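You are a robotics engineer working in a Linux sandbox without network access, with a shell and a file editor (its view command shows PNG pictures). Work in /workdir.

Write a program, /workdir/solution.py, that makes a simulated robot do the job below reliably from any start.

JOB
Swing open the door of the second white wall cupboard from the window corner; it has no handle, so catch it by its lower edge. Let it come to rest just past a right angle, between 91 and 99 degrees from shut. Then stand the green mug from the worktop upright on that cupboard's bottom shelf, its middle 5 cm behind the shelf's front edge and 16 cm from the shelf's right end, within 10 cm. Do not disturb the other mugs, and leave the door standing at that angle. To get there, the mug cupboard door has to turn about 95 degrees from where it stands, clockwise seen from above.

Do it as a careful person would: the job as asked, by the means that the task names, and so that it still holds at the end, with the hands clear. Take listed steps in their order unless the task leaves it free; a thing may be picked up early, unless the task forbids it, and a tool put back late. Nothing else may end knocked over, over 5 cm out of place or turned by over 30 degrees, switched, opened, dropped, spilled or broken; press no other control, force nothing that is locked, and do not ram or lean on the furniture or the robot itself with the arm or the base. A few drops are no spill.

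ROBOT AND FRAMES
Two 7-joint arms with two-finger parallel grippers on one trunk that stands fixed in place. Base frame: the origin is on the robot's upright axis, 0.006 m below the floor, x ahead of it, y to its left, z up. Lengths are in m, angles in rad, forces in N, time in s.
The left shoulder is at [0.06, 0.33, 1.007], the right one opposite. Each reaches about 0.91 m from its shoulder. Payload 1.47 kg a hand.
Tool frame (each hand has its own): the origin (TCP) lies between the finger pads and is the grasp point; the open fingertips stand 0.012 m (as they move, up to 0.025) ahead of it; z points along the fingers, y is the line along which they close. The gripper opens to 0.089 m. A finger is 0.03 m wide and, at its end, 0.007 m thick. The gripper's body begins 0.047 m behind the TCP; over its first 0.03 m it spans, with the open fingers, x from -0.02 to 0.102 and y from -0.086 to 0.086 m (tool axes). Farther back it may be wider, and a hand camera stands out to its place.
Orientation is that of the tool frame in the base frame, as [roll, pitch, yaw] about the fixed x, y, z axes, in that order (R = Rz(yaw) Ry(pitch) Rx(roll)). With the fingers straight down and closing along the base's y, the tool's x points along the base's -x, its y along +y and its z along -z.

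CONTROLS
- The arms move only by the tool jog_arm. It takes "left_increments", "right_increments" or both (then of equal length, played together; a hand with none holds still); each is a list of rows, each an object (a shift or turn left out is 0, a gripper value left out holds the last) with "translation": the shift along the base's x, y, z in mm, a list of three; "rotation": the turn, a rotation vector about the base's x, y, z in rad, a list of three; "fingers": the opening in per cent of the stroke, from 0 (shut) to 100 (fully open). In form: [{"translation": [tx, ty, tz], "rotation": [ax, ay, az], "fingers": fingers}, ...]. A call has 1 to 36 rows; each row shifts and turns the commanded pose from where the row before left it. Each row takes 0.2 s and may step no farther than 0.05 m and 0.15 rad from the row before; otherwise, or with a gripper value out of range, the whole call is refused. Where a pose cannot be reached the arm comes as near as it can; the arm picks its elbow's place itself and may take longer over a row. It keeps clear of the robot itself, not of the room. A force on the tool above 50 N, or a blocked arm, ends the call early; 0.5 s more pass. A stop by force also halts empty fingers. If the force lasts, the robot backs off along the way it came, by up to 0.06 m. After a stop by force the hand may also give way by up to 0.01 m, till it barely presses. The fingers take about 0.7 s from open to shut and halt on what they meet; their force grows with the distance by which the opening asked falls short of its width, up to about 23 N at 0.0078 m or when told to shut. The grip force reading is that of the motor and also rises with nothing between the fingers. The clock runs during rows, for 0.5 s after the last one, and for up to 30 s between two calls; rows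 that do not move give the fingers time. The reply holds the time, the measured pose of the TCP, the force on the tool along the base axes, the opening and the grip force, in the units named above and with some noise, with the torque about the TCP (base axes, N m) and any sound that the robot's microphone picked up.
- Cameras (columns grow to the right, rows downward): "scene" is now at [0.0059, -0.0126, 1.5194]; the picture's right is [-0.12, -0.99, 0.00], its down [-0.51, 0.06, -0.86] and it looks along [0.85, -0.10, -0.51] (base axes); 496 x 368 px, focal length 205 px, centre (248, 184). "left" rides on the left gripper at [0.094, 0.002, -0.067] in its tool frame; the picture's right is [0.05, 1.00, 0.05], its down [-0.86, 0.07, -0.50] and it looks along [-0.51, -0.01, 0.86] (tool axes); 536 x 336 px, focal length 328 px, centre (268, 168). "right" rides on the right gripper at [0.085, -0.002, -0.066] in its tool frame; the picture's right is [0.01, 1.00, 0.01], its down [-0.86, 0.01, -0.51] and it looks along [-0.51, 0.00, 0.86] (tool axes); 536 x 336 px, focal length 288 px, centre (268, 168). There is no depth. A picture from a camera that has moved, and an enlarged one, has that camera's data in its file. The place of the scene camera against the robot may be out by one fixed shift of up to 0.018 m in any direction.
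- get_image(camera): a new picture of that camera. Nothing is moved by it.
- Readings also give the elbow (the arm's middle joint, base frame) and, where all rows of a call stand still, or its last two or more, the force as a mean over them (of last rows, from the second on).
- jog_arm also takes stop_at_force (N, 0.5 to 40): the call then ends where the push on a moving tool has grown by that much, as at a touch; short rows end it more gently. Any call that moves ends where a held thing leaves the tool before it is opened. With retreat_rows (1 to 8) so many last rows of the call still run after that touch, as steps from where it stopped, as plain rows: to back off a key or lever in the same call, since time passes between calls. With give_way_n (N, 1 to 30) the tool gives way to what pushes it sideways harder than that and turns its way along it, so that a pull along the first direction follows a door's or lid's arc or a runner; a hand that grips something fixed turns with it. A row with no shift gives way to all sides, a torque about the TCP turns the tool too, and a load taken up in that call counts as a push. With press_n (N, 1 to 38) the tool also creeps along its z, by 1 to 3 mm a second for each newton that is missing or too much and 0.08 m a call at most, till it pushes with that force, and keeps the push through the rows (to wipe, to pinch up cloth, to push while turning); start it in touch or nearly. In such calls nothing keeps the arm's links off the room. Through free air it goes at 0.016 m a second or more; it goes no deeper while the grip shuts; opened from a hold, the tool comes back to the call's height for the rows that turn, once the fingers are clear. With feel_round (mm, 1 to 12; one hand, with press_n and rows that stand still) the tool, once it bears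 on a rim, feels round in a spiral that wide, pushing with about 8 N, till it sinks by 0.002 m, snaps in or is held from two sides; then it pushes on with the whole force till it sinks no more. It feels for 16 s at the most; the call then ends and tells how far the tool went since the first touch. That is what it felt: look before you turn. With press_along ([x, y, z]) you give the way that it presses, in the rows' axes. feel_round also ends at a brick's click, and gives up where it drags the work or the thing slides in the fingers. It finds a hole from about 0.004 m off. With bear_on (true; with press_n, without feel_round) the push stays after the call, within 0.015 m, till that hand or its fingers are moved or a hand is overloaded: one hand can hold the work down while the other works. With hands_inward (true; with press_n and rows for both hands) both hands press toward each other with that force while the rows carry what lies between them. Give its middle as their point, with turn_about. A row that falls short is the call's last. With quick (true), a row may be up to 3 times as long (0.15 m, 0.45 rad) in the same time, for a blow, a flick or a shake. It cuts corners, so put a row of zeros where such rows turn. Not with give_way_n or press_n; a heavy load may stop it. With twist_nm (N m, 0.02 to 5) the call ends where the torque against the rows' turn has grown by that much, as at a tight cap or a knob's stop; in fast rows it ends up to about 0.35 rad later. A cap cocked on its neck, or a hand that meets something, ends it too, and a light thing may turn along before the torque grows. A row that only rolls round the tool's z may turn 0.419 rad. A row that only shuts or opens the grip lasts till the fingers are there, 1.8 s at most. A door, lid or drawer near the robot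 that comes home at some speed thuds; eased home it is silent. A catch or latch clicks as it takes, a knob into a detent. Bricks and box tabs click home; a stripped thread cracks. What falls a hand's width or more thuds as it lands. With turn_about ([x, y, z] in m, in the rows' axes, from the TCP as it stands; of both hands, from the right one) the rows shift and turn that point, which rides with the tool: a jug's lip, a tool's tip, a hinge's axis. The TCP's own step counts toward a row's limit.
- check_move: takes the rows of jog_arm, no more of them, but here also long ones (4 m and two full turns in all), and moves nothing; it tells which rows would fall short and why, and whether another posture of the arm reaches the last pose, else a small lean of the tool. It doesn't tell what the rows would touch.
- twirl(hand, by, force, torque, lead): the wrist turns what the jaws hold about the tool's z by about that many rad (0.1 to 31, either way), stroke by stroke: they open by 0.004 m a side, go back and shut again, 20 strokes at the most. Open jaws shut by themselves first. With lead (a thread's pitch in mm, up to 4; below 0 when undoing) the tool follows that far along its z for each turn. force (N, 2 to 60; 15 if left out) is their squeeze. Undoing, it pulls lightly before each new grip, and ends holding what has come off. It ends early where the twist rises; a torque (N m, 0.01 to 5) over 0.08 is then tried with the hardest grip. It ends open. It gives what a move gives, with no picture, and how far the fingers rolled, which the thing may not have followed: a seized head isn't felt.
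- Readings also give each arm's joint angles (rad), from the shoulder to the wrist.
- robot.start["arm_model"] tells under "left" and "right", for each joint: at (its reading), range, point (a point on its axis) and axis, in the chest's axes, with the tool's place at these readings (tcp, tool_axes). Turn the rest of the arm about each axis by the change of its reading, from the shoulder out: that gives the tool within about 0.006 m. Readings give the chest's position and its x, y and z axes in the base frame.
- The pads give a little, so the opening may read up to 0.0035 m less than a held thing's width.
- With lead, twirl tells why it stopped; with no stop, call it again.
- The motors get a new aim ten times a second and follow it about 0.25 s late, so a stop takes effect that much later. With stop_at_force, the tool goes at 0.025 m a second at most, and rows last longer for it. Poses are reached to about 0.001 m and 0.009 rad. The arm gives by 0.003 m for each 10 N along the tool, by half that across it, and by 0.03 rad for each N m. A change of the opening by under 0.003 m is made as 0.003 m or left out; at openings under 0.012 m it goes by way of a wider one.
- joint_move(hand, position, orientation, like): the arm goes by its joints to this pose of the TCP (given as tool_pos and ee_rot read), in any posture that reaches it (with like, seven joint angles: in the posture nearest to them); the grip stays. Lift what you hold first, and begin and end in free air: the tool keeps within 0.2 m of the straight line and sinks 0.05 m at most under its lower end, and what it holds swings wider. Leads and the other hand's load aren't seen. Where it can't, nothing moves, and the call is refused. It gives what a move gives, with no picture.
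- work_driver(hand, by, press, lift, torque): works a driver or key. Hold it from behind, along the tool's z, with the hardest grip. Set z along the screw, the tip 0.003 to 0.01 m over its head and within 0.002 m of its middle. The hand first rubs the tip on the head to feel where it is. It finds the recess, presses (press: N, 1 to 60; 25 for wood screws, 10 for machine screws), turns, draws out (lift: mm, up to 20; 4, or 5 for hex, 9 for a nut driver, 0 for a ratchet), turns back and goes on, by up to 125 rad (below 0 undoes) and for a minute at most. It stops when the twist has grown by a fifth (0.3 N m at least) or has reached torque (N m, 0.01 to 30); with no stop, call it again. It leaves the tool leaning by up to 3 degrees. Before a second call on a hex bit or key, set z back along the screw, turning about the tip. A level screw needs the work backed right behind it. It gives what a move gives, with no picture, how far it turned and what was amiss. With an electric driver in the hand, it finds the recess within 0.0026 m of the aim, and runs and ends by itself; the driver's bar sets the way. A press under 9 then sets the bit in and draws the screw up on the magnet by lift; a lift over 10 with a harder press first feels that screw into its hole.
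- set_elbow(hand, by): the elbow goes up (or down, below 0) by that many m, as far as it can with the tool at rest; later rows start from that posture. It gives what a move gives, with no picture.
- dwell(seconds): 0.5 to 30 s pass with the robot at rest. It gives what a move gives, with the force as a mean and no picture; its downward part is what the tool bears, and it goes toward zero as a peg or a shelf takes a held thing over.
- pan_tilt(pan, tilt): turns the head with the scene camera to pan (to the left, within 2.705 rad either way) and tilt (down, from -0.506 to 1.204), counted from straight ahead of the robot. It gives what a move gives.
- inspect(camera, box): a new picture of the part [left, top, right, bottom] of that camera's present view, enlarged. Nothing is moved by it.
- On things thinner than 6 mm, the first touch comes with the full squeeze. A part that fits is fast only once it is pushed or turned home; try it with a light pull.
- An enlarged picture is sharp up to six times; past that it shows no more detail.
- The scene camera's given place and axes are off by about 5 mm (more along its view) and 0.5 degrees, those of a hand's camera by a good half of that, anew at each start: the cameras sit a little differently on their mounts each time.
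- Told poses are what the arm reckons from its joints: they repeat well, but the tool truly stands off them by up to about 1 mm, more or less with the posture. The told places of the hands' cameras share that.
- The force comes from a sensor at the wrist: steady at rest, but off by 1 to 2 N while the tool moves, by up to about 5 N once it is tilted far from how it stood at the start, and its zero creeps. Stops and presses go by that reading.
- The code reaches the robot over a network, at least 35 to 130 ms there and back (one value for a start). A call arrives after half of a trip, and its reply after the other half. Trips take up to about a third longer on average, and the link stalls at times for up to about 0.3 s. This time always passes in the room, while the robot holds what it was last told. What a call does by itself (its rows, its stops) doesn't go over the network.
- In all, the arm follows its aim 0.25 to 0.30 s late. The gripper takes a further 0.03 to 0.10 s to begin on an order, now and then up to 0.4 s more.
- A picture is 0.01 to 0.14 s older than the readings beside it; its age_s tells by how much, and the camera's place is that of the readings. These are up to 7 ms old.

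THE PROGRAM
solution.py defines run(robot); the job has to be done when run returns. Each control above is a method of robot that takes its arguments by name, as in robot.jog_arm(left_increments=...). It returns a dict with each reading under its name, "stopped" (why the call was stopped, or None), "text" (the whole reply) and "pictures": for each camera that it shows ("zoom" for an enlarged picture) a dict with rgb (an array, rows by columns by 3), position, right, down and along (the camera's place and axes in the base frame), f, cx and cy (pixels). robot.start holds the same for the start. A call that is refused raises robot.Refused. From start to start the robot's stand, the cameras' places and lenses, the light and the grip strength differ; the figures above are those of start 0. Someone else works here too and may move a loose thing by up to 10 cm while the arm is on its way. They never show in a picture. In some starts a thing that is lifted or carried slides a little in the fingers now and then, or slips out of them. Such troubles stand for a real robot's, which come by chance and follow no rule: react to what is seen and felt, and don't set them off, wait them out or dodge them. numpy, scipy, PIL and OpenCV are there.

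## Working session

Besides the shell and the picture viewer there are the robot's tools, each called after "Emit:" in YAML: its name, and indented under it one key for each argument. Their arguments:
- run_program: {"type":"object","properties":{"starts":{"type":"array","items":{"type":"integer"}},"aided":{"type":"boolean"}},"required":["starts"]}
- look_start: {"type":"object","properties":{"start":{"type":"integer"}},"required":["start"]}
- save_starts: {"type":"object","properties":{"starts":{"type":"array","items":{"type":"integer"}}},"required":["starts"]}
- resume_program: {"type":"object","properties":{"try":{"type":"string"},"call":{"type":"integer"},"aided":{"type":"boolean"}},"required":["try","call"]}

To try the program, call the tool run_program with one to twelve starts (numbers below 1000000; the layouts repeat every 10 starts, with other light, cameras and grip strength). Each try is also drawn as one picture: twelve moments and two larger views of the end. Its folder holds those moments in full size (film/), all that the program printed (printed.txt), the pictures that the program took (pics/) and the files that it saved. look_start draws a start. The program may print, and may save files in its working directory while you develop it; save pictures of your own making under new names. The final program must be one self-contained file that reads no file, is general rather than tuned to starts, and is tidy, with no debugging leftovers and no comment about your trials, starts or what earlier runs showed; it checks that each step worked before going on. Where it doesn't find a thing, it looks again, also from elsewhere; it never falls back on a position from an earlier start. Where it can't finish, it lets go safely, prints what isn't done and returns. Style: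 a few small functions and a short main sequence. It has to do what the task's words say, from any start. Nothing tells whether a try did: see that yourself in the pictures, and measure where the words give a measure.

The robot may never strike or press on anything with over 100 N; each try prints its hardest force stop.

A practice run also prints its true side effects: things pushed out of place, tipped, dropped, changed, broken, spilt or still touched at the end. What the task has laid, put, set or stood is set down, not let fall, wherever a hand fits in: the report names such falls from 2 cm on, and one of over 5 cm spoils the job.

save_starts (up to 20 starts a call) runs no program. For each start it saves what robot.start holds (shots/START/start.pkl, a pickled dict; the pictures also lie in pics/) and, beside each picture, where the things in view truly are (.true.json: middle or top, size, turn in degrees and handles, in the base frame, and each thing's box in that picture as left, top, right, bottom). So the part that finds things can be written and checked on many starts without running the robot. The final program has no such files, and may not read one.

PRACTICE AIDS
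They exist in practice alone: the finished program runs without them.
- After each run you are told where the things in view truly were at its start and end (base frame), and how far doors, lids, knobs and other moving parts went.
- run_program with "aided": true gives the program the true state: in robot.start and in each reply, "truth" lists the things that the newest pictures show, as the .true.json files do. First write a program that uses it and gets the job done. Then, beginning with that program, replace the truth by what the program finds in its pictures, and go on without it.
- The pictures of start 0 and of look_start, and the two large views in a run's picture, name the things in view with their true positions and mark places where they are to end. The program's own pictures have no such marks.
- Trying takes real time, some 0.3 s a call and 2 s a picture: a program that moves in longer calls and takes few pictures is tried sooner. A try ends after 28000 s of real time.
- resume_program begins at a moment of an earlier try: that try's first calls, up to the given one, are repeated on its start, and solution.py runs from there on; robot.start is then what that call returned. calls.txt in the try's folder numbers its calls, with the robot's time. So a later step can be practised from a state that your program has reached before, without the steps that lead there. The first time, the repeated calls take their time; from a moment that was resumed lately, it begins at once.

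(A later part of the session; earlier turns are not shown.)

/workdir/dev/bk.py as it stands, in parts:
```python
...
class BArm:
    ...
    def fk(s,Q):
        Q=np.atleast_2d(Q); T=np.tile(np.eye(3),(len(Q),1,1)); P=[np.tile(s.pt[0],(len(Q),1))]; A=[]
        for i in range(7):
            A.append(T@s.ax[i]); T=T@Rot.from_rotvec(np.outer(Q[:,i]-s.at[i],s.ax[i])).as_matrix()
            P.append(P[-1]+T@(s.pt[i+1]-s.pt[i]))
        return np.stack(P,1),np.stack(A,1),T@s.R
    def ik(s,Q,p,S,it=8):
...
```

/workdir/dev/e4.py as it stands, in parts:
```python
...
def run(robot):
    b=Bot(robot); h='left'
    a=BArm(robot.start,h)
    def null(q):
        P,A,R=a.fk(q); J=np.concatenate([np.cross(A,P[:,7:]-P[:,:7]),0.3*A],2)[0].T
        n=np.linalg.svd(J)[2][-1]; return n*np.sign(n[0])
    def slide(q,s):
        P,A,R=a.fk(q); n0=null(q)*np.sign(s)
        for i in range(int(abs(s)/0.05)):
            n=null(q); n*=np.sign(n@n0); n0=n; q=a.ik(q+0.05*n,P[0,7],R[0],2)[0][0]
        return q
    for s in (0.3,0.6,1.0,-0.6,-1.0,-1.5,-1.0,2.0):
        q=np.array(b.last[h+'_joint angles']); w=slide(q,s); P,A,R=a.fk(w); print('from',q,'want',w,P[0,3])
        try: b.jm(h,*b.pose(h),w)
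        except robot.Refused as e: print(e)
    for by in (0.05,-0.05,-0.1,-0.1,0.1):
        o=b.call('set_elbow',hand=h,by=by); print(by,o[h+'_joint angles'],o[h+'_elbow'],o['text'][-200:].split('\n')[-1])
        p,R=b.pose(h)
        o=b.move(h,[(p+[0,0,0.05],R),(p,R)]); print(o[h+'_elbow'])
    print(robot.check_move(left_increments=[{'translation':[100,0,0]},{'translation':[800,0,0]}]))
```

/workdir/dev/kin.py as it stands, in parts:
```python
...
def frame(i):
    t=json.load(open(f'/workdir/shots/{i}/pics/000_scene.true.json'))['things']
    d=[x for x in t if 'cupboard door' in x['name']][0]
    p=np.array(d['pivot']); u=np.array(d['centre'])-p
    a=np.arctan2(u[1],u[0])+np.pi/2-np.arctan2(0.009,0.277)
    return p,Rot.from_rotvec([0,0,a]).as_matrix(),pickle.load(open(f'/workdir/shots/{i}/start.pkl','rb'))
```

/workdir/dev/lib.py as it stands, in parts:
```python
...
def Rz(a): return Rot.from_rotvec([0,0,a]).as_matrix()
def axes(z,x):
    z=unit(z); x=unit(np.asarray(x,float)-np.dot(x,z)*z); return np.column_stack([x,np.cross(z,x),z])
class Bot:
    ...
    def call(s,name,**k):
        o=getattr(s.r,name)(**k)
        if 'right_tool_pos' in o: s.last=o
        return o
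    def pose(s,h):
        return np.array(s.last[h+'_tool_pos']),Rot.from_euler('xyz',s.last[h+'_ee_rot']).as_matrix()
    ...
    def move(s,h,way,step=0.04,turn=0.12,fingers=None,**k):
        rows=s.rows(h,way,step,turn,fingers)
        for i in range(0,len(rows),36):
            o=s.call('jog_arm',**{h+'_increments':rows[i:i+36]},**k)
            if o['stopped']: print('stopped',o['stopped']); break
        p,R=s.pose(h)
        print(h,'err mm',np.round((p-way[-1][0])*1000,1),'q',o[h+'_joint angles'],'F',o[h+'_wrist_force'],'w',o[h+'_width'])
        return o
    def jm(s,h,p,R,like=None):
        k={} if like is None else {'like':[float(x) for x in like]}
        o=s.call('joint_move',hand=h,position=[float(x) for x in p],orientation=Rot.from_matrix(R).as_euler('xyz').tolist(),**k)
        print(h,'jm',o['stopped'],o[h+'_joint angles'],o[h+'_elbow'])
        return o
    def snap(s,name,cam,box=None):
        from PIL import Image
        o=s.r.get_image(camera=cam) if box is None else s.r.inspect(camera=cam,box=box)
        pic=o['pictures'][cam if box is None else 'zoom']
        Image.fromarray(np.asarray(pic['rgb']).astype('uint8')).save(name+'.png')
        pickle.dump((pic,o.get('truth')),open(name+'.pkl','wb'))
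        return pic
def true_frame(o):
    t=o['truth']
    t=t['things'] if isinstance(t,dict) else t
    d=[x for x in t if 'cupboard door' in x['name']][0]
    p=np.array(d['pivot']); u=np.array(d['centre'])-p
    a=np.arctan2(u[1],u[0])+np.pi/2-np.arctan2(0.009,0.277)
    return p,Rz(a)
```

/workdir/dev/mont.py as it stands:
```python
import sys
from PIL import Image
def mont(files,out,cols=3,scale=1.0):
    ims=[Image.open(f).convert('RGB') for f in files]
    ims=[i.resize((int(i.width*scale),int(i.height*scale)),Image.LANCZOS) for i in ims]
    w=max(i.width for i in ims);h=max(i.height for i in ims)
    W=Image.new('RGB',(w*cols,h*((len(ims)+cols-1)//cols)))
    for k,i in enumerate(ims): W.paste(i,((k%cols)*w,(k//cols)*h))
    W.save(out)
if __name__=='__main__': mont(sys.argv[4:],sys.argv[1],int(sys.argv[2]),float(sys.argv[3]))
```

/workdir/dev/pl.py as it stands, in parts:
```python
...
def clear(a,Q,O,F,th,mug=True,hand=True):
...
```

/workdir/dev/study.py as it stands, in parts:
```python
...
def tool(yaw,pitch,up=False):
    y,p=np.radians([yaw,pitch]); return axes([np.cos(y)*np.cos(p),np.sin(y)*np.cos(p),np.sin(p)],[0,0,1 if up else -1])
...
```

```bash
cd /workdir && python3 - <<'E'
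s=open('dev/e4.py').read()
s=s[:s.index("    for s in (0.3")].replace("h='left'","h='right'")
s+='''    for pan in (-2.6,-1.5,0,1.5):
        b.call('pan_tilt',pan=pan,tilt=1.1); b.snap(f'a{pan}','scene')
    for w in ([0.657,-1.124,-0.657,2.022,-0.313,1.524,-1.273],[0.657,-1.124,-0.657,2.022,-0.313,1.524,-1.273],[0.417,-1.32,-0.725,2.171,-0.279,1.262,-0.615],[0.417,-1.32,-0.725,2.171,-0.279,1.262,-0.615]):
        P,A,R=a.fk(w); print('want',w,P[0,3],P[0,7]); b.jm(h,P[0,7],R[0],w)
    for by in (-0.05,-0.05,-0.05):
        o=b.call('set_elbow',hand=h,by=by); print(by,o[h+'_joint angles'],o[h+'_elbow'],o['text'][-200:].split('\\n')[-1])
        p,R=b.pose(h)
        o=b.move(h,[(p+[0,0,0.05],R),(p,R)]); print(o[h+'_elbow'])
    b.move('left',[([0.45,0.3,1.25],axes([-0.6,-1,0.1],[0,0,1]))])
    b.snap('b','left')
'''
open('dev/e5.py','w').write(s)
E
cat dev/lib.py dev/bk.py dev/pl.py dev/e5.py > solution.py
```

```text
(no output)
```

Emit:
run_program:
  starts: [1]
  aided: true

```text
start 1: the program ran to its end; ended at 27 s after 20 calls; force stops 0; side effects: none; picture: runs/008_start1/film.png
truly, at the start (base frame, m): mug cupboard door middle [0.386, -0.839, 1.784], turned to 0.0 degrees (shut 0.0, open 100.0); mug middle [0.105, -0.73, 0.95], turned -90.0 degrees
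truly, at the end (base frame, m): mug cupboard door middle [0.386, -0.839, 1.784], turned to 0.0 degrees (shut 0.0, open 100.0); mug middle [0.105, -0.73, 0.95], turned -90.0 degrees; kettle lid middle [0.386, -0.824, 1.119], turned to -0.0 degrees (shut 0.0, open 82.0); kettle middle [0.379, -0.851, 1.018], turned -102.0 degrees; kettle base middle [0.386, -0.82, 0.916], turned -102.0 degrees
truly, parts that move: mug cupboard door turns from 0 (shut) to 100 (open) degrees: 0 at the start, 0 to 0 on the way, 0 at the end; kettle lid turns from 0 (shut) to 82 (open) degrees: -0 at the start, -0 to -0 on the way, -0 at the end
want [0.657, -1.124, -0.657, 2.022, -0.313, 1.524, -1.273] [-0.12 -0.51  1.17] [ 0.34 -0.47  1.22]
right jm None [0.286, -0.892, -0.611, 2.035, -0.005, 1.466, -1.574] [-0.1239, -0.4162, 1.224]
want [0.657, -1.124, -0.657, 2.022, -0.313, 1.524, -1.273] [-0.12 -0.51  1.17] [ 0.34 -0.47  1.22]
right jm None [0.288, -0.892, -0.611, 2.035, -0.007, 1.466, -1.578] [-0.1239, -0.4162, 1.224]
want [0.417, -1.32, -0.725, 2.171, -0.279, 1.262, -0.615] [-0.18 -0.47  1.12] [ 0.32 -0.54  1.23]
right jm None [-0.346, -0.782, -0.569, 2.152, 0.494, 1.353, -1.286] [-0.1142, -0.2971, 1.246]
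want [0.417, -1.32, -0.725, 2.171, -0.279, 1.262, -0.615] [-0.18 -0.47  1.12] [ 0.32 -0.54  1.23]
right jm None [-0.347, -0.785, -0.565, 2.154, 0.489, 1.351, -1.286] [-0.115, -0.2971, 1.2449]
-0.05 [0.019, -1.002, -0.695, 2.176, 0.175, 1.241, -1.014] [-0.1638, -0.3679, 1.199] head pan, tilt: [1.499, 1.098]
right err mm [0.3 0.7 0.2] q [0.017, -1.002, -0.693, 2.176, 0.178, 1.239, -1.014] F [0.3, 0.2, -0.3] w 0.0887
[-0.1639, -0.3668, 1.199]
-0.05 [0.295, -1.218, -0.731, 2.178, -0.136, 1.232, -0.742] [-0.1801, -0.44, 1.1452] head pan, tilt: [1.499, 1.098]
right err mm [ 0.  -0.2  0.1] q [0.288, -1.211, -0.731, 2.178, -0.127, 1.232, -0.749] F [0.0, -0.1, 0.0] w 0.0887
[-0.1801, -0.4379, 1.147]
-0.05 [0.515, -1.401, -0.709, 2.162, -0.389, 1.302, -0.52] [-0.1692, -0.4991, 1.0959] head pan, tilt: [1.499, 1.098]
right err mm [-0.1  0.2 -0.2] q [0.517, -1.403, -0.71, 2.162, -0.391, 1.304, -0.518] F [0.3, 0.1, 0.2] w 0.0887
[-0.168, -0.4992, 1.095]
left err mm [ 0.  -0.5  0.4] q [1.789, -0.965, -1.566, 1.543, 0.705, 1.909, -1.518] F [-0.5, 0.1, 0.1] w 0.0887
```

```bash
cd /workdir; cd $(ls -d runs/* | tail -1); python3 ../../dev/mont.py /tmp/m.png 3 1.0 $(find . -maxdepth 1 -name '[abc]*.png' | sort)
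```

```text
(no output)
```

View /tmp/m.png

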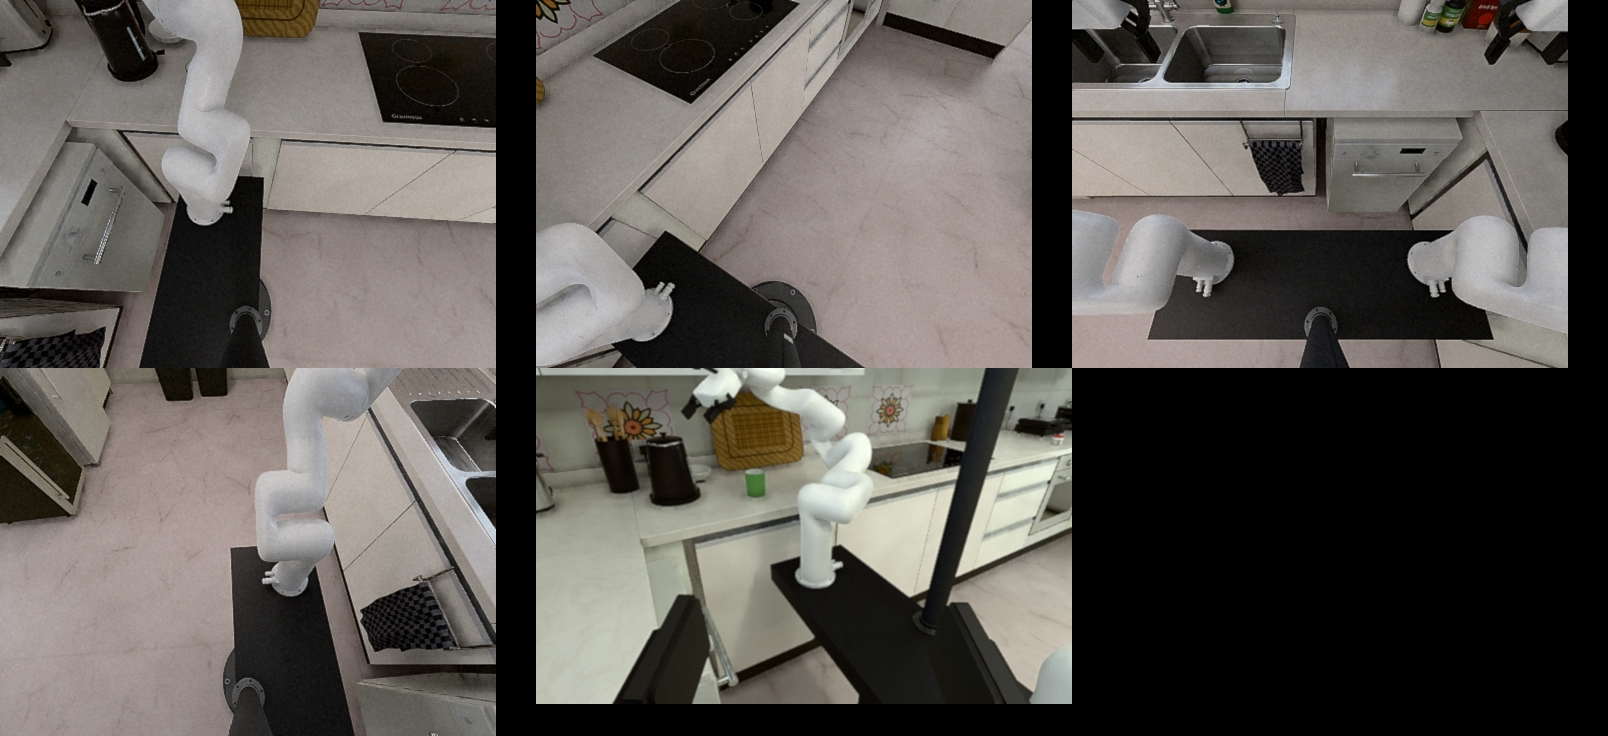

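```bash
cd /workdir && cat > dev/e6.py <<'E'
np.set_printoptions(precision=2,suppress=True,linewidth=170)
def run(robot):
    import time
    b=Bot(robot); O,F=true_frame(robot.start); rng=np.random.default_rng(1); D=[]
    for h in ('right','left'):
        a=BArm(robot.start,h)
        for k in range(40):
            q=np.array(b.last[h+'_joint angles'])
            for tr in range(1000):
                w=q+rng.uniform(-.6,.6,7)
                if (w<a.lo+.3).any() or (w>a.hi-.3).any() or w[3]<0.8: continue
                path=q+(w-q)*np.linspace(0.2,1,5)[:,None]; P,A,R=a.fk(path); t=(P[:,7]-O)@F
                if clear(a,path,O,F,0).min()>0.05 and t[:,0].max()<-0.1 and t[:,2].min()>-0.25 and t[:,1].max()<0.0 and (P[:,7,1]*(1 if h=='left' else -1)).min()>0.1: break
            else: continue
            try:
                o=b.call('joint_move',hand=h,position=P[-1,7].tolist(),orientation=Rot.from_matrix(R[-1]).as_euler('xyz').tolist(),like=w.tolist())
                D.append((h,q,w,np.array(o[h+'_joint angles']),o['time']))
            except robot.Refused as e: D.append((h,q,w,None,str(e)))
    pickle.dump(D,open('D.pkl','wb'))
E
cat dev/lib.py dev/bk.py dev/pl.py dev/e6.py > solution.py
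```

```text
(no output)
```

Emit:
run_program:
  starts: [1]
  aided: true

```text
start 1: the program ran to its end; ended at 133 s after 80 calls; force stops 0; side effects: none; picture: runs/009_start1/film.png
truly, at the start (base frame, m): mug cupboard door middle [0.386, -0.839, 1.784], turned to 0.0 degrees (shut 0.0, open 100.0); mug middle [0.105, -0.73, 0.95], turned -90.0 degrees
truly, at the end (base frame, m): mug cupboard door middle [0.386, -0.839, 1.784], turned to 0.0 degrees (shut 0.0, open 100.0); mug middle [0.105, -0.73, 0.95], turned -90.0 degrees
truly, parts that move: mug cupboard door turns from 0 (shut) to 100 (open) degrees: 0 at the start, 0 to 0 on the way, 0 at the end; kettle lid turns from 0 (shut) to 82 (open) degrees: -0 at the start, -0 to -0 on the way, -0 at the end; kettle switch turns from 0 (shut) to 14 (open) degrees: 0 at the start, 0 to 0 on the way, 0 at the end; dishwasher start button slides from 0 (shut) to 2 (open) mm: -0 at the start, -0 to -0 on the way, -0 at the end; dishwasher program dial turns from 0 (shut) to 240 (open) degrees: 0 at the start, 0 to 0 on the way, 0 at the end; dishwasher power button slides from 0 (shut) to 2 (open) mm: -0 at the start, -0 to -0 on the way, -0 at the end; plate cupboard door turns from 0 (shut) to 100 (open) degrees: 0 at the start, 0 to 0 on the way, 0 at the end
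```

```bash
cd /workdir; cat > /tmp/t.py <<'E'
import sys,glob,pickle; sys.path.insert(0,'dev')
from kin import frame; from bk import *
np.set_printoptions(precision=2,suppress=True,linewidth=190)
O,F,st=frame(1)
for h,q,w,g,t in pickle.load(open(sorted(glob.glob('runs/*/D.pkl'))[-1],'rb')):
    a=BArm(st,h)
    if g is None: print(h,w,t); continue
    print(h[0],w,g-w,'%.2f'%np.linalg.norm(g-w),a.fk(w)[0][0,3],a.fk(g)[0][0,3],t)
E
python3 /tmp/t.py
```

```text
r [ 0.9  -0.79 -0.96  1.61 -0.74  1.76 -2.29] [ 0.01 -0.   -0.   -0.01  0.    0.01 -0.01] 0.01 [-0.02 -0.5   1.24] [-0.02 -0.5   1.23] 1.3
r [ 0.64 -0.81 -0.39  2.15 -0.47  1.82 -2.56] [-0.01 -0.    0.01  0.01 -0.   -0.   -0.  ] 0.01 [-0.07 -0.45  1.24] [-0.07 -0.45  1.24] 2.8
r [ 0.23 -0.25 -0.36  1.7  -0.32  2.15 -2.43] [-0.  0.  0. -0. -0.  0.  0.] 0.01 [ 0.04 -0.35  1.3 ] [ 0.04 -0.35  1.3 ] 4.4
r [ 0.73 -0.8  -0.33  1.65 -0.85  2.32 -2.  ] [-0.01  0.    0.    0.    0.   -0.01 -0.  ] 0.01 [-0.06 -0.46  1.25] [-0.06 -0.46  1.25] 6.7
r [ 0.83 -1.09  0.08  1.66 -0.83  2.61 -2.43] [ 0. -0.  0.  0.  0. -0.  0.] 0.01 [-0.1  -0.5   1.19] [-0.1  -0.5   1.19] 8.0
r [ 0.41 -1.11  0.56  1.58 -0.72  2.04 -2.21] [ 0.35  0.22  0.14 -0.05 -0.25  0.26  0.21] 0.61 [-0.17 -0.4   1.18] [-0.11 -0.44  1.22] 10.3
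right [ 1.26 -0.49  1.16  1.72 -1.28  2.62 -2.35] it found no way there; nothing moved
r [ 0.37 -1.01  0.1   1.24 -1.07  1.83 -1.84] [ 0.03 -0.    0.02  0.01 -0.03  0.02  0.01] 0.05 [-0.15 -0.41  1.21] [-0.15 -0.41  1.21] 12.7
r [ 0.26 -0.74  0.3   1.17 -0.66  2.   -1.46] [-0. -0. -0.  0.  0. -0. -0.] 0.01 [-0.1  -0.36  1.26] [-0.1  -0.36  1.26] 14.8
r [ 0.07 -0.69 -0.07  1.77 -0.96  1.71 -1.97] [-0.01 -0.    0.    0.    0.01 -0.01 -0.01] 0.02 [-0.09 -0.34  1.27] [-0.09 -0.34  1.27] 16.4
r [-0.24 -0.38  0.17  1.32 -1.1   1.6  -1.78] [-0.    0.    0.   -0.01 -0.    0.01 -0.  ] 0.01 [ 0.   -0.31  1.3 ] [ 0.   -0.31  1.3 ] 17.7
r [-0.29 -0.27  0.58  1.59 -1.26  1.55 -1.94] [ 0.  0. -0.  0. -0.  0. -0.] 0.01 [ 0.03 -0.29  1.3 ] [ 0.03 -0.29  1.3 ] 19.0
r [ 0.04  0.08  0.89  1.71 -0.77  1.78 -1.94] [ 0.01 -0.01 -0.01  0.    0.   -0.   -0.  ] 0.02 [ 0.11 -0.29  1.3 ] [ 0.11 -0.29  1.3 ] 21.2
r [-0.46  0.06  0.54  1.27 -0.76  2.12 -2.19] [ 0.11 -0.01 -0.11  0.    0.01 -0.01 -0.01] 0.16 [ 0.13 -0.33  1.3 ] [ 0.13 -0.33  1.3 ] 23.4
r [-0.03  0.08  0.    1.83 -0.87  1.86 -1.78] [-0.02  0.    0.02 -0.   -0.    0.   -0.  ] 0.03 [ 0.14 -0.33  1.29] [ 0.14 -0.33  1.29] 25.7
r [-0.05 -0.49  0.01  2.39 -1.12  2.16 -1.85] [-0.03  0.    0.02  0.    0.   -0.01 -0.01] 0.04 [-0.03 -0.33  1.29] [-0.03 -0.32  1.29] 28.0
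r [-0.23 -0.52 -0.41  2.06 -1.04  2.02 -1.51] [-0.02  0.01  0.01 -0.    0.01 -0.01 -0.  ] 0.03 [-0.05 -0.33  1.29] [-0.04 -0.33  1.29] 29.3
r [-0.12 -0.07 -0.12  2.18 -1.29  2.35 -1.81] [ 0.01 -0.   -0.02  0.   -0.   -0.   -0.  ] 0.02 [ 0.09 -0.34  1.3 ] [ 0.09 -0.34  1.3 ] 31.4
r [ 0.42 -0.65 -0.6   2.02 -1.78  2.47 -2.1 ] [-0.04  0.01  0.02  0.    0.02 -0.03  0.  ] 0.06 [-0.06 -0.41  1.27] [-0.06 -0.41  1.27] 32.9
r [ 0.09 -0.89 -1.06  2.31 -1.58  2.57 -2.65] [ 0.01 -0.   -0.   -0.01 -0.    0.01  0.  ] 0.01 [-0.15 -0.4   1.21] [-0.15 -0.4   1.21] 35.2
r [ 0.07 -1.03 -0.93  2.   -2.06  2.54 -2.48] [-0.16  0.18 -0.03 -0.02  0.22 -0.19  0.09] 0.39 [-0.17 -0.39  1.19] [-0.14 -0.36  1.22] 37.2
r [-0.34 -0.31 -0.41  2.15 -2.1   2.61 -2.73] [-0.06  0.01  0.05 -0.01  0.03 -0.02  0.01] 0.08 [ 0.01 -0.34  1.3 ] [ 0.02 -0.33  1.3 ] 38.7
r [-0.61 -0.25 -0.48  1.97 -1.51  2.2  -2.58] [-0.01  0.    0.   -0.    0.   -0.   -0.  ] 0.01 [ 0.02 -0.33  1.3 ] [ 0.03 -0.34  1.3 ] 40.4
r [-0.74 -0.2  -0.89  1.7  -1.6   2.16 -2.23] [ 0.01  0.   -0.01 -0.    0.    0.   -0.  ] 0.01 [ 0.01 -0.34  1.3 ] [ 0.01 -0.34  1.3 ] 42.5
r [-0.56 -0.13 -0.45  1.33 -2.07  2.03 -2.66] [ 0.01  0.01 -0.01 -0.01  0.    0.    0.  ] 0.02 [ 0.06 -0.35  1.3 ] [ 0.06 -0.36  1.3 ] 43.8
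r [-0.28  0.25 -0.73  1.48 -1.71  2.5  -2.17] [ 0.01 -0.   -0.01  0.    0.01 -0.    0.01] 0.02 [ 0.16 -0.39  1.28] [ 0.16 -0.39  1.28] 46.0
r [ 0.21 -0.24 -0.89  1.43 -1.23  2.4  -2.45] [-0.06  0.01  0.04  0.    0.02 -0.02 -0.01] 0.08 [ 0.03 -0.38  1.3 ] [ 0.04 -0.37  1.3 ] 47.4
r [-0.42 -0.48 -0.52  0.85 -1.62  2.15 -2.42] [-0.04  0.   -0.    0.01  0.04 -0.02  0.  ] 0.07 [-0.04 -0.32  1.29] [-0.04 -0.31  1.29] 49.1
r [-0.63 -0.02 -0.88  0.94 -1.24  2.65 -1.97] [-0.03 -0.    0.03  0.01 -0.01  0.    0.  ] 0.04 [ 0.06 -0.38  1.3 ] [ 0.06 -0.38  1.3 ] 50.6
r [-1.15 -0.24 -1.14  1.24 -1.41  2.15 -2.12] [-0.02  0.01  0.   -0.    0.02 -0.01 -0.  ] 0.03 [-0.  -0.3  1.3] [-0.   -0.31  1.3 ] 52.8
right [-1.38  0.03 -1.35  1.47 -1.35  2.61 -1.84] it found no way there; nothing moved
right [-1.28 -0.25 -1.17  1.68 -1.83  2.05 -2.08] it found no way there; nothing moved
r [-1.25 -0.11 -1.14  1.13 -1.17  1.94 -2.  ] [ 0.    0.01 -0.01 -0.01  0.01 -0.01 -0.01] 0.02 [ 0.01 -0.33  1.3 ] [ 0.01 -0.34  1.3 ] 54.9
r [-0.86 -0.34 -0.99  0.95 -1.5   1.54 -2.52] [-0.03  0.01 -0.01  0.    0.03 -0.01  0.  ] 0.05 [-0.02 -0.3   1.29] [-0.02 -0.3   1.29] 56.4
r [-0.84 -0.34 -1.35  0.88 -1.02  1.39 -2.51] [ 0.02 -0.   -0.01 -0.01 -0.01  0.01  0.  ] 0.03 [-0.04 -0.3   1.29] [-0.04 -0.3   1.29] 57.8
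r [-0.3  -0.66 -1.09  0.85 -0.69  1.23 -2.46] [ 0.01 -0.    0.   -0.01 -0.01  0.01  0.  ] 0.02 [-0.11 -0.33  1.25] [-0.11 -0.33  1.25] 59.2
r [-0.2  -0.81 -1.54  0.88 -0.34  1.71 -1.88] [ 0.02  0.01 -0.04 -0.02  0.02  0.01 -0.01] 0.05 [-0.16 -0.34  1.21] [-0.16 -0.34  1.21] 61.5
r [-0.62 -0.82 -1.75  0.91 -0.2   1.88 -1.98] [-0.   -0.02  0.04 -0.   -0.04  0.01  0.02] 0.06 [-0.15 -0.24  1.2 ] [-0.15 -0.24  1.2 ] 63.0
r [-0.16 -0.44 -1.19  0.84  0.04  1.8  -2.23] [ 0.04 -0.03  0.02 -0.01 -0.06  0.01  0.02] 0.08 [-0.05 -0.36  1.28] [-0.06 -0.36  1.28] 65.2
r [-0.59 -0.53 -1.63  0.89  0.14  1.91 -2.72] [ 0.02 -0.04  0.06 -0.01 -0.06  0.    0.03] 0.10 [-0.1  -0.29  1.26] [-0.1  -0.29  1.25] 66.6
l [ 1.71 -0.61 -1.    1.8  -0.17  1.84 -1.81] [-0.03  0.03  0.01  0.    0.02 -0.   -0.02] 0.05 [0.12 0.47 1.26] [0.12 0.46 1.27] 68.0
l [ 1.4  -0.11 -0.51  1.23 -0.75  1.63 -1.32] [-0.06  0.01  0.05 -0.    0.01 -0.   -0.  ] 0.08 [0.09 0.32 1.3 ] [0.09 0.32 1.3 ] 69.5
l [ 0.83  0.42  0.08  1.21 -1.27  2.03 -1.03] [ 0.01 -0.   -0.01  0.01  0.   -0.   -0.  ] 0.02 [0.17 0.2  1.25] [0.17 0.2  1.25] 70.9
l [ 0.29 -0.03  0.44  1.34 -1.61  2.26 -1.47] [ 0.13  0.   -0.12  0.   -0.    0.    0.  ] 0.18 [0.09 0.3  1.3 ] [0.09 0.3  1.3 ] 73.2
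l [ 0.62  0.16 -0.28  1.36 -1.34  2.57 -1.22] [-0.02 -0.    0.02  0.    0.    0.    0.  ] 0.03 [0.15 0.29 1.29] [0.15 0.29 1.29] 75.4
left [ 1.04  0.   -0.01  1.78 -1.75  2.22 -1.05] it found no way there; nothing moved
l [ 0.27 -0.05 -0.71  1.32 -1.11  2.38 -0.71] [-0.1  -0.    0.1   0.    0.   -0.01  0.  ] 0.14 [0.09 0.36 1.3 ] [0.09 0.35 1.3 ] 77.2
l [ 0.6  -0.28 -1.16  1.65 -1.42  2.18 -0.61] [ 0.02 -0.01 -0.01 -0.   -0.01  0.01  0.  ] 0.03 [0.04 0.4  1.29] [0.04 0.41 1.29] 78.5
l [ 1.22 -0.53 -1.22  1.8  -1.21  1.84 -0.5 ] [-0.05  0.06 -0.    0.01  0.05 -0.06 -0.02] 0.11 [0.06 0.47 1.27] [0.06 0.46 1.28] 80.8
l [ 1.22 -0.28 -1.68  1.36 -0.59  2.17 -0.13] [-0.02 -0.01  0.03  0.   -0.01  0.    0.  ] 0.03 [0.08 0.43 1.29] [0.08 0.43 1.29] 82.3
l [ 1.72  0.26 -1.78  1.67 -0.43  2.24  0.09] [-0.02  0.05 -0.02  0.01  0.02 -0.02 -0.04] 0.08 [0.1  0.26 1.29] [0.1  0.24 1.29] 83.8
l [ 2.26 -0.05 -2.02  2.26 -0.38  2.73  0.38] [-0.16 -0.03  0.16 -0.01  0.03  0.01  0.05] 0.23 [0.12 0.33 1.3 ] [0.12 0.34 1.3 ] 86.1
l [ 2.17  0.24 -2.12  2.22 -0.27  2.58  0.1 ] [-0.09  0.05  0.08  0.01 -0.02 -0.01 -0.07] 0.15 [0.07 0.27 1.3 ] [0.07 0.25 1.29] 87.4
l [ 2.21 -0.   -2.49  1.67 -0.83  2.24  0.1 ] [-0.21 -0.    0.21 -0.   -0.    0.01  0.  ] 0.30 [0.11 0.35 1.3 ] [0.11 0.35 1.3 ] 89.0
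l [ 2.05 -0.16 -1.97  1.22 -0.98  2.16  0.65] [-0.04 -0.04  0.08 -0.01 -0.04  0.03  0.01] 0.11 [0.13 0.37 1.29] [0.14 0.37 1.29] 90.5
l [ 2.24  0.2  -1.73  1.31 -0.67  2.74  1.17] [-0.03  0.06 -0.03  0.02  0.01 -0.04 -0.06] 0.10 [0.07 0.26 1.3 ] [0.06 0.25 1.29] 92.0
l [ 1.98 -0.03 -1.95  1.3  -1.02  2.42  1.57] [-0.13 -0.02  0.15 -0.   -0.01  0.02  0.01] 0.20 [0.12 0.34 1.3 ] [0.12 0.34 1.3 ] 93.3
l [ 2.37 -0.46 -1.87  1.2  -0.64  2.63  1.47] [-0.01 -0.01  0.01  0.    0.    0.    0.01] 0.02 [0.2  0.4  1.26] [0.2  0.4  1.26] 94.7
l [ 1.83  0.02 -1.72  0.84 -0.82  2.73  1.67] [-0.1   0.06 -0.03  0.02  0.07 -0.05 -0.06] 0.16 [0.11 0.32 1.3 ] [0.11 0.31 1.3 ] 96.3
l [ 1.62  0.38 -1.7   1.42 -0.33  2.26  1.13] [-0.01  0.02 -0.01 -0.    0.01 -0.   -0.02] 0.04 [0.11 0.23 1.28] [0.11 0.22 1.28] 97.8
l [ 1.91  0.05 -2.2   0.99  0.2   2.61  0.75] [-0.2   0.02  0.16 -0.    0.01  0.   -0.03] 0.26 [0.11 0.33 1.3 ] [0.11 0.33 1.3 ] 99.2
l [ 1.58 -0.16 -2.6   1.52  0.52  2.46  1.17] [-0.11 -0.01  0.12  0.01 -0.01 -0.01  0.02] 0.16 [0.09 0.42 1.29] [0.08 0.42 1.29] 101.4
l [ 1.79 -0.22 -1.93  1.99  0.45  2.36  0.77] [-0.01 -0.01  0.02  0.    0.   -0.01  0.01] 0.03 [0.13 0.4  1.29] [0.13 0.4  1.29] 103.0
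l [ 1.38 -0.23 -1.71  2.1   0.74  2.16  0.18] [ 0.    0.01 -0.   -0.    0.    0.   -0.  ] 0.01 [0.1  0.41 1.29] [0.1  0.41 1.29] 104.5
l [ 1.04 -0.48 -1.65  1.97  0.93  1.83  0.14] [-0.   -0.04  0.03 -0.   -0.03 -0.03  0.02] 0.06 [0.04 0.48 1.26] [0.03 0.48 1.26] 105.8
l [ 0.44 -0.29 -1.19  2.4   1.35  1.44  0.74] [-0.01  0.01  0.01 -0.    0.    0.01 -0.  ] 0.02 [0.02 0.4  1.29] [0.02 0.4  1.29] 108.1
l [ 0.5  -0.66 -1.67  1.88  1.52  1.6   1.08] [-1.1   0.97  0.64  0.05  0.75  0.74  0.22] 1.92 [-0.08  0.46  1.24] [0.13 0.43 1.28] 110.1
l [-0.41  0.34 -1.44  2.21  1.68  2.53  0.9 ] [-0.03 -0.06  0.05  0.   -0.03 -0.05 -0.01] 0.11 [0.13 0.42 1.28] [0.12 0.41 1.29] 111.7
l [-0.9  -0.04 -1.92  2.78  1.33  2.34  0.58] [-0.06 -0.01  0.06  0.    0.   -0.01  0.  ] 0.08 [0.   0.34 1.3 ] [0.   0.34 1.3 ] 113.9
l [-0.77  0.03 -1.54  2.19  0.98  2.46  0.68] [-0.04  0.21 -0.04 -0.03  0.02  0.16 -0.14] 0.31 [0.03 0.37 1.3 ] [0.07 0.42 1.29] 115.6
l [-0.42 -0.26 -1.73  2.05  1.01  2.44  0.82] [-0.01 -0.03  0.03  0.   -0.01 -0.02  0.02] 0.06 [-0.04  0.34  1.29] [-0.04  0.34  1.29] 117.1
l [-0.48 -0.23 -1.63  1.48  1.33  2.68  0.6 ] [-0.01 -0.03  0.04  0.   -0.02 -0.03  0.01] 0.06 [-0.03  0.34  1.29] [-0.03  0.34  1.29] 118.5
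l [-0.53  0.03 -1.19  1.18  1.63  2.56  1.15] [ 0.09  0.02 -0.12 -0.01  0.03  0.02  0.  ] 0.15 [0.06 0.39 1.3 ] [0.07 0.39 1.3 ] 120.0
l [ 0.01 -0.11 -1.47  1.16  2.22  2.16  1.22] [ 0.08 -0.05 -0.01 -0.02 -0.09 -0.04 -0.02] 0.14 [0.03 0.38 1.3 ] [0.02 0.39 1.3 ] 121.4
l [ 0.27  0.1  -2.    1.26  2.07  1.93  1.76] [-0.02 -0.    0.02 -0.   -0.   -0.    0.01] 0.03 [0.08 0.37 1.3 ] [0.08 0.37 1.3 ] 122.9
l [-0.22  0.35 -2.33  1.8   2.07  1.87  1.47] [ 0.02 -0.   -0.01  0.   -0.01 -0.01 -0.  ] 0.03 [0.12 0.38 1.29] [0.12 0.38 1.29] 125.2
l [-0.54  0.32 -2.65  2.11  1.76  1.58  0.88] [-0.04  0.01  0.03 -0.    0.01  0.01  0.  ] 0.05 [0.09 0.38 1.3 ] [0.09 0.38 1.3 ] 127.4
l [-0.03  0.2  -2.23  2.    1.62  1.15  1.32] [-0.05  0.01  0.04 -0.    0.01  0.02 -0.  ] 0.06 [0.09 0.37 1.3 ] [0.09 0.37 1.3 ] 128.8
l [-0.45  0.61 -2.13  1.52  2.19  1.06  1.29] [ 0.05 -0.06  0.01 -0.02 -0.06 -0.05 -0.02] 0.12 [0.17 0.43 1.26] [0.16 0.42 1.27] 130.3
l [-0.05  1.11 -2.42  1.07  2.42  1.22  1.21] [ 0.1  -0.82  1.55 -0.01 -1.61 -0.8  -0.03] 2.51 [0.3  0.38 1.17] [0.18 0.36 1.28] 133.4
```

```bash
cd /workdir && cat > dev/study2.py <<'E'
from study import *
def track(a,O,F,poses,ths,N=150,mug=True,seed=0):
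    rng=np.random.default_rng(seed); Q=rng.uniform(a.lo*.85,a.hi*.85,(N,7))
    Q,e=a.ik(Q,O+F@poses[0][0],F@poses[0][1],30); E=a.fk(Q)[0][:,3]; Q=Q[(e<1e-3)&(E[:,0]>-0.11)&(E[:,2]>1.12)]
    if not len(Q): return None
    cl=np.ones(len(Q)); jm=np.ones(len(Q)); Qs=[]
    for (p,R),th in zip(poses,ths):
        Q,e=a.ik(Q,O+F@p,F@R,4); Qs.append(Q)
        cl=np.minimum(cl,clear(a,Q,O,F,th,mug)); m=np.minimum(Q-a.lo,a.hi-Q); m[:,3]=np.minimum(m[:,3],Q[:,3]-0.5)
        jm=np.minimum(jm,np.where(e<2e-3,m.min(1),-1))
    sc=np.minimum(cl/0.1,jm); k=sc.argmax()
    return sc[k],cl[k],jm[k],Qs[0][k],Qs[-1][k]
if __name__=='__main__':
  for L in (0,3,6,1,5,7,8):
    O,F,st=frame(L); a=BArm(st,'right'); print('layout',L)
    for end in (45,70,95):
      res=[]
      for y0 in (45,60,75,90):
        for y1 in (60,75,90,105,120):
          for ph in (25,35):
            r=0.48; poses=[];ths=[]
            for t in np.linspace(0,1,14):
                th=np.radians(end*t); R=tool(y0+(y1-y0)*t,ph)
                poses.append((Rz(-th)@[0.01,-r,0.0]-R@[-.015,0,.025],R)); ths.append(th)
            o=track(a,O,F,poses,ths,150)
            if o: res.append((o[0],y0,y1,ph,o))
      for x in sorted(res,key=lambda x:-x[0])[:3]: print(' ',end,x[1:4],np.array(x[4][:3]),x[4][3],x[4][4])
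E
time python3 dev/study2.py
```

```text
layout 0
  45 (60, 120, 35) [0.61 0.06 0.69] [ 1.5  -0.57 -1.5   1.91  2.36  0.87  0.22] [ 1.67 -0.65 -1.27  2.13  1.86  1.12  0.79]
  45 (60, 105, 35) [0.61 0.06 0.69] [ 1.5  -0.57 -1.5   1.91  2.36  0.87  0.22] [ 1.48 -0.63 -1.04  2.25  2.16  0.98  0.5 ]
  45 (45, 105, 25) [0.58 0.06 0.58] [-1.26  1.12  1.82  2.04 -0.09 -0.85  2.  ] [-1.05  1.48  2.05  2.37 -0.26 -0.31  2.16]
  70 (60, 120, 35) [0.6  0.06 0.78] [-1.54  0.97  1.79  1.85  2.27  0.6  -0.07] [-0.57  0.8   1.57  1.72  1.99  0.76  0.42]
  70 (75, 120, 35) [0.56 0.06 0.88] [-1.51  0.93  1.7   1.78  1.83  0.7   0.49] [-0.55  0.62  1.42  1.74  2.1   0.91  0.5 ]
  70 (45, 90, 25) [0.55 0.06 0.55] [-1.26  1.12  1.82  2.04 -0.09 -0.85  2.  ] [-0.29  0.91  1.6   1.91 -0.11 -0.92  2.23]
  95 (45, 60, 25) [-1.    0.06 -1.  ] [ 0.54 -0.13 -0.68  1.96  2.8   0.75  0.28] [ 0.65  1.15  1.27  0.52  3.05  0.78 -1.46]
  95 (45, 60, 35) [-1.    0.06 -1.  ] [3.05 0.03 3.05 2.02 2.89 1.06 0.28] [ 3.05  0.68  3.05  2.47  3.05  0.54 -1.04]
  95 (45, 75, 25) [-1.    0.06 -1.  ] [ 0.54 -0.13 -0.68  1.96  2.8   0.75  0.28] [ 0.67  1.09  0.88  0.37  3.05  0.38 -1.06]
layout 3
  45 (60, 120, 35) [0.61 0.06 0.7 ] [ 1.26 -0.55 -1.42  1.98  2.36  0.9   0.25] [ 1.45 -0.65 -1.18  2.21  1.87  1.14  0.79]
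  45 (60, 105, 35) [0.61 0.06 0.61] [-1.98  0.3   1.69  2.01  2.44  1.07  0.42] [-2.05  0.54  2.3   2.34  2.21  1.1   0.59]
  45 (45, 105, 25) [0.58 0.06 0.58] [-1.44  1.12  1.85  2.12 -0.08 -0.86  2.01] [-1.21  1.48  2.07  2.44 -0.24 -0.33  2.17]
  70 (60, 120, 35) [0.6  0.06 0.77] [-1.74  0.95  1.83  1.93  2.26  0.62 -0.03] [-0.77  0.7   1.58  1.82  2.08  0.85  0.42]
  70 (75, 120, 35) [0.55 0.06 0.56] [-0.48  0.09 -0.04  1.94  2.36  1.44  0.88] [-0.05  0.14  0.51  1.89  2.41  1.29  0.74]
  70 (75, 105, 35) [0.54 0.05 0.55] [ 1.52 -1.21 -1.24  1.84  1.64  0.44  0.45] [ 2.3  -0.62 -1.48  1.91  2.48  0.84  0.03]
  95 (75, 105, 25) [0.3  0.03 0.3 ] [ 0.67  0.08 -1.25  1.92  2.24  1.35  1.03] [ 0.81  0.78 -0.28  0.8   2.61  0.6   0.83]
  95 (90, 105, 25) [0.27 0.03 0.28] [ 0.11  0.29 -0.84  1.73  2.21  1.71  1.25] [ 0.7   0.78 -0.04  0.78  2.5   0.55  0.75]
  95 (90, 105, 35) [0.27 0.05 0.27] [-0.03  0.3  -0.64  1.78  2.36  1.76  1.16] [0.65 0.85 0.05 0.77 2.67 0.73 0.54]
layout 6
  45 (60, 120, 35) [0.61 0.06 0.66] [ 0.69 -0.27 -1.19  2.13  2.39  1.16  0.52] [ 0.87 -0.52 -0.9   2.37  1.94  1.39  0.88]
  45 (60, 105, 35) [0.61 0.06 0.64] [ 0.69 -0.27 -1.19  2.13  2.39  1.16  0.52] [ 0.75 -0.65 -0.68  2.49  2.17  1.13  0.65]
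  45 (75, 105, 35) [0.55 0.06 0.64] [ 0.31  0.07 -1.04  2.04  2.35  1.58  0.95] [ 0.49 -0.55 -0.49  2.5   2.22  1.26  0.73]
  70 (60, 120, 35) [0.6  0.06 0.61] [ 0.69 -0.27 -1.19  2.13  2.39  1.16  0.52] [ 0.99 -0.04 -0.66  2.09  2.43  1.37  0.75]
  70 (75, 120, 35) [0.55 0.06 0.62] [ 0.31  0.07 -1.04  2.04  2.35  1.58  0.95] [ 0.72 -0.03 -0.39  2.09  2.43  1.38  0.76]
  70 (90, 120, 35) [0.53 0.05 0.62] [-0.07  0.27 -0.78  1.87  2.33  1.88  1.19] [ 0.47 -0.03 -0.15  2.09  2.44  1.38  0.76]
  95 (60, 120, 25) [0.49 0.05 0.49] [ 0.7  -0.45 -1.1   2.07  2.21  0.8   0.56] [ 0.73  0.61 -0.37  1.17  2.45  1.01  1.03]
  95 (90, 120, 35) [0.48 0.05 0.48] [-0.3   0.23 -0.51  1.86  2.26  1.83  1.15] [0.37 0.67 0.23 1.12 2.39 1.01 0.74]
  95 (60, 120, 35) [0.45 0.06 0.45] [-1.95  1.11  1.92  2.01  2.16  0.52 -0.03] [0.   0.86 0.99 1.07 2.   0.76 0.56]
layout 1
  45 (45, 120, 25) [0.58 0.06 0.59] [-0.62 -0.59 -0.79  2.28  2.17  0.79  0.59] [-0.35 -0.97 -0.76  2.55  1.44  1.37  1.31]
  45 (60, 120, 25) [0.52 0.05 0.61] [-0.5  -0.51 -1.02  2.18  1.86  1.07  0.9 ] [-0.46 -0.89 -0.72  2.55  1.49  1.48  1.3 ]
  45 (60, 120, 35) [0.52 0.06 0.52] [-0.36 -0.49 -1.17  2.21  2.02  1.23  0.74] [-0.41 -0.89 -0.76  2.64  1.65  1.51  1.17]
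  70 (45, 120, 25) [0.37 0.04 0.37] [-0.62 -0.59 -0.79  2.28  2.17  0.79  0.59] [-0.27 -0.67 -0.24  2.54  2.07  1.18  0.99]
  70 (45, 105, 25) [0.33 0.03 0.33] [-0.62 -0.59 -0.79  2.28  2.17  0.79  0.59] [-0.54 -0.82  0.11  2.62  2.39  0.99  0.92]
  70 (60, 120, 35) [0.32 0.04 0.32] [-0.36 -0.49 -1.17  2.21  2.02  1.23  0.74] [-0.28 -0.59 -0.23  2.59  2.27  1.37  0.84]
  95 (45, 120, 25) [0.32 0.03 0.32] [-0.62 -0.59 -0.79  2.28  2.17  0.79  0.59] [-0.66 -0.02  0.39  1.97  2.35  1.12  0.83]
  95 (90, 120, 35) [0.32 0.03 0.33] [ 0.34 -0.49 -1.91  1.85  1.69  1.67  1.15] [-0.45  0.06  0.21  1.99  2.5   1.3   0.69]
  95 (60, 120, 35) [0.27 0.03 0.27] [-0.36 -0.49 -1.17  2.21  2.02  1.23  0.74] [-0.49  0.06  0.24  1.99  2.5   1.3   0.69]
layout 5
  45 (60, 120, 25) [0.39 0.04 0.39] [-0.66 -0.76 -0.73  2.43  1.85  0.93  0.88] [-0.49 -1.13 -0.47  2.76  1.62  1.34  1.35]
  45 (75, 120, 25) [0.33 0.03 0.35] [2.63 0.64 2.16 2.28 1.63 1.24 1.07] [2.57 1.1  2.71 2.76 1.65 1.41 1.36]
  45 (75, 120, 35) [0.3  0.04 0.3 ] [-0.52 -0.52 -1.02  2.34  1.84  1.46  0.94] [-0.58 -1.07 -0.41  2.86  1.86  1.5   1.22]
  70 (45, 120, 25) [0.24 0.03 0.24] [-0.69 -0.29 -0.86  2.47 -0.89 -1.28 -2.63] [-0.28 -0.22 -0.04  2.49 -0.83 -1.42 -2.48]
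  70 (60, 120, 35) [0.16 0.02 0.16] [-0.57 -0.73 -0.84  2.47  2.01  1.11  0.69] [-0.49 -0.7   0.27  2.67  2.57  1.37  0.88]
  70 (45, 120, 35) [0.16 0.03 0.16] [-0.71 -0.77 -0.62  2.56  2.36  0.96  0.41] [-0.45 -0.69  0.23  2.66  2.56  1.36  0.86]
  95 (60, 120, 35) [0.13 0.02 0.13] [ 0.24 -0.49 -1.67  2.29 -1.11 -1.38 -2.68] [-0.15  0.51  0.16  1.68 -0.56 -1.34 -2.67]
  95 (45, 120, 35) [0.07 0.01 0.07] [-0.56 -0.07 -0.96  2.44 -0.68 -1.59 -2.66] [-0.42  0.56  0.53  1.7  -0.65 -1.26 -2.82]
  95 (45, 120, 25) [0.05 0.01 0.18] [-0.69 -0.29 -0.86  2.47 -0.89 -1.28 -2.63] [-0.7   0.48  0.8   1.8  -0.77 -1.04 -2.79]
layout 7
  45 (60, 120, 25) [0.52 0.05 0.57] [-0.39 -0.68 -1.04  2.19  1.71  0.96  0.95] [-0.41 -1.05 -0.72  2.59  1.42  1.43  1.41]
  45 (60, 120, 35) [0.47 0.06 0.47] [-0.51 -0.45 -1.05  2.24  1.99  1.32  0.84] [-0.55 -0.94 -0.67  2.69  1.65  1.61  1.28]
  45 (75, 120, 35) [0.46 0.05 0.46] [-0.21 -0.21 -1.49  2.09  1.94  1.72  1.08] [-0.66 -0.87 -0.61  2.69  1.69  1.71  1.29]
  70 (60, 120, 25) [0.36 0.04 0.36] [-0.39 -0.68 -1.04  2.19  1.71  0.96  0.95] [-0.39 -0.81 -0.1   2.62  2.08  1.22  1.11]
  70 (45, 105, 25) [0.33 0.06 0.33] [ 0.01 -0.44 -1.55  2.2  -1.07 -1.12 -2.63] [-0.27 -0.46 -0.2   2.66 -0.79 -1.27 -2.54]
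  70 (45, 90, 25) [0.22 0.03 0.22] [ 0.01 -0.44 -1.55  2.2  -1.07 -1.12 -2.63] [-0.67 -0.66  0.28  2.78 -0.43 -1.16 -2.56]
  95 (45, 120, 25) [0.3  0.04 0.3 ] [ 0.01 -0.44 -1.55  2.2  -1.07 -1.12 -2.63] [-0.29  0.29  0.03  1.83 -0.81 -1.28 -2.4 ]
  95 (45, 105, 25) [0.22 0.02 0.22] [ 0.01 -0.44 -1.55  2.2  -1.07 -1.12 -2.63] [-0.72  0.17  0.65  2.08 -0.48 -1.13 -2.84]
  95 (60, 120, 25) [0.11 0.01 0.29] [-0.39 -0.68 -1.04  2.19  1.71  0.96  0.95] [-0.81 -0.18  0.59  2.09  2.39  1.16  0.89]
layout 8
  45 (90, 120, 35) [0.53 0.05 0.54] [ 0.22 -0.64 -1.4   2.06  1.69  1.31  0.99] [-0.01 -0.83 -0.61  2.61  1.93  1.24  0.94]
  45 (75, 120, 35) [0.52 0.06 0.52] [-0.23 -0.44 -1.05  2.23  2.02  1.31  0.83] [-0.14 -0.77 -0.52  2.61  1.97  1.34  0.97]
  45 (60, 120, 25) [0.52 0.05 0.56] [-0.62 -0.53 -0.58  2.31  2.14  0.92  0.77] [-0.32 -0.77 -0.42  2.55  1.82  1.31  1.16]
  70 (60, 120, 25) [0.48 0.05 0.48] [-0.27 -0.69 -0.79  2.28  2.08  0.72  0.64] [ 0.01 -0.39 -0.17  2.29  2.3   1.04  0.82]
  70 (90, 120, 35) [0.47 0.05 0.47] [ 0.22 -0.64 -1.4   2.06  1.69  1.31  0.99] [ 0.12 -0.32 -0.26  2.33  2.46  1.25  0.66]
  70 (45, 120, 25) [0.47 0.06 0.47] [-0.64 -0.6  -0.43  2.35  2.54  0.69  0.39] [-0.09 -0.39 -0.09  2.29  2.31  1.07  0.84]
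  95 (90, 120, 35) [0.41 0.05 0.41] [ 0.22 -0.64 -1.4   2.06  1.69  1.31  0.99] [ 0.03  0.36 -0.06  1.55  2.59  1.13  0.67]
  95 (60, 120, 25) [0.37 0.05 0.37] [-0.27 -0.69 -0.79  2.28  2.08  0.72  0.64] [-0.27  0.3   0.3   1.53  2.37  0.87  0.74]
  95 (75, 120, 25) [0.33 0.03 0.46] [-0.37 -0.46 -0.91  2.19  1.85  1.17  0.99] [-0.38  0.32  0.44  1.52  2.34  0.85  0.72]
real	0m35.756s
user	0m35.694s
sys	0m0.105s
```

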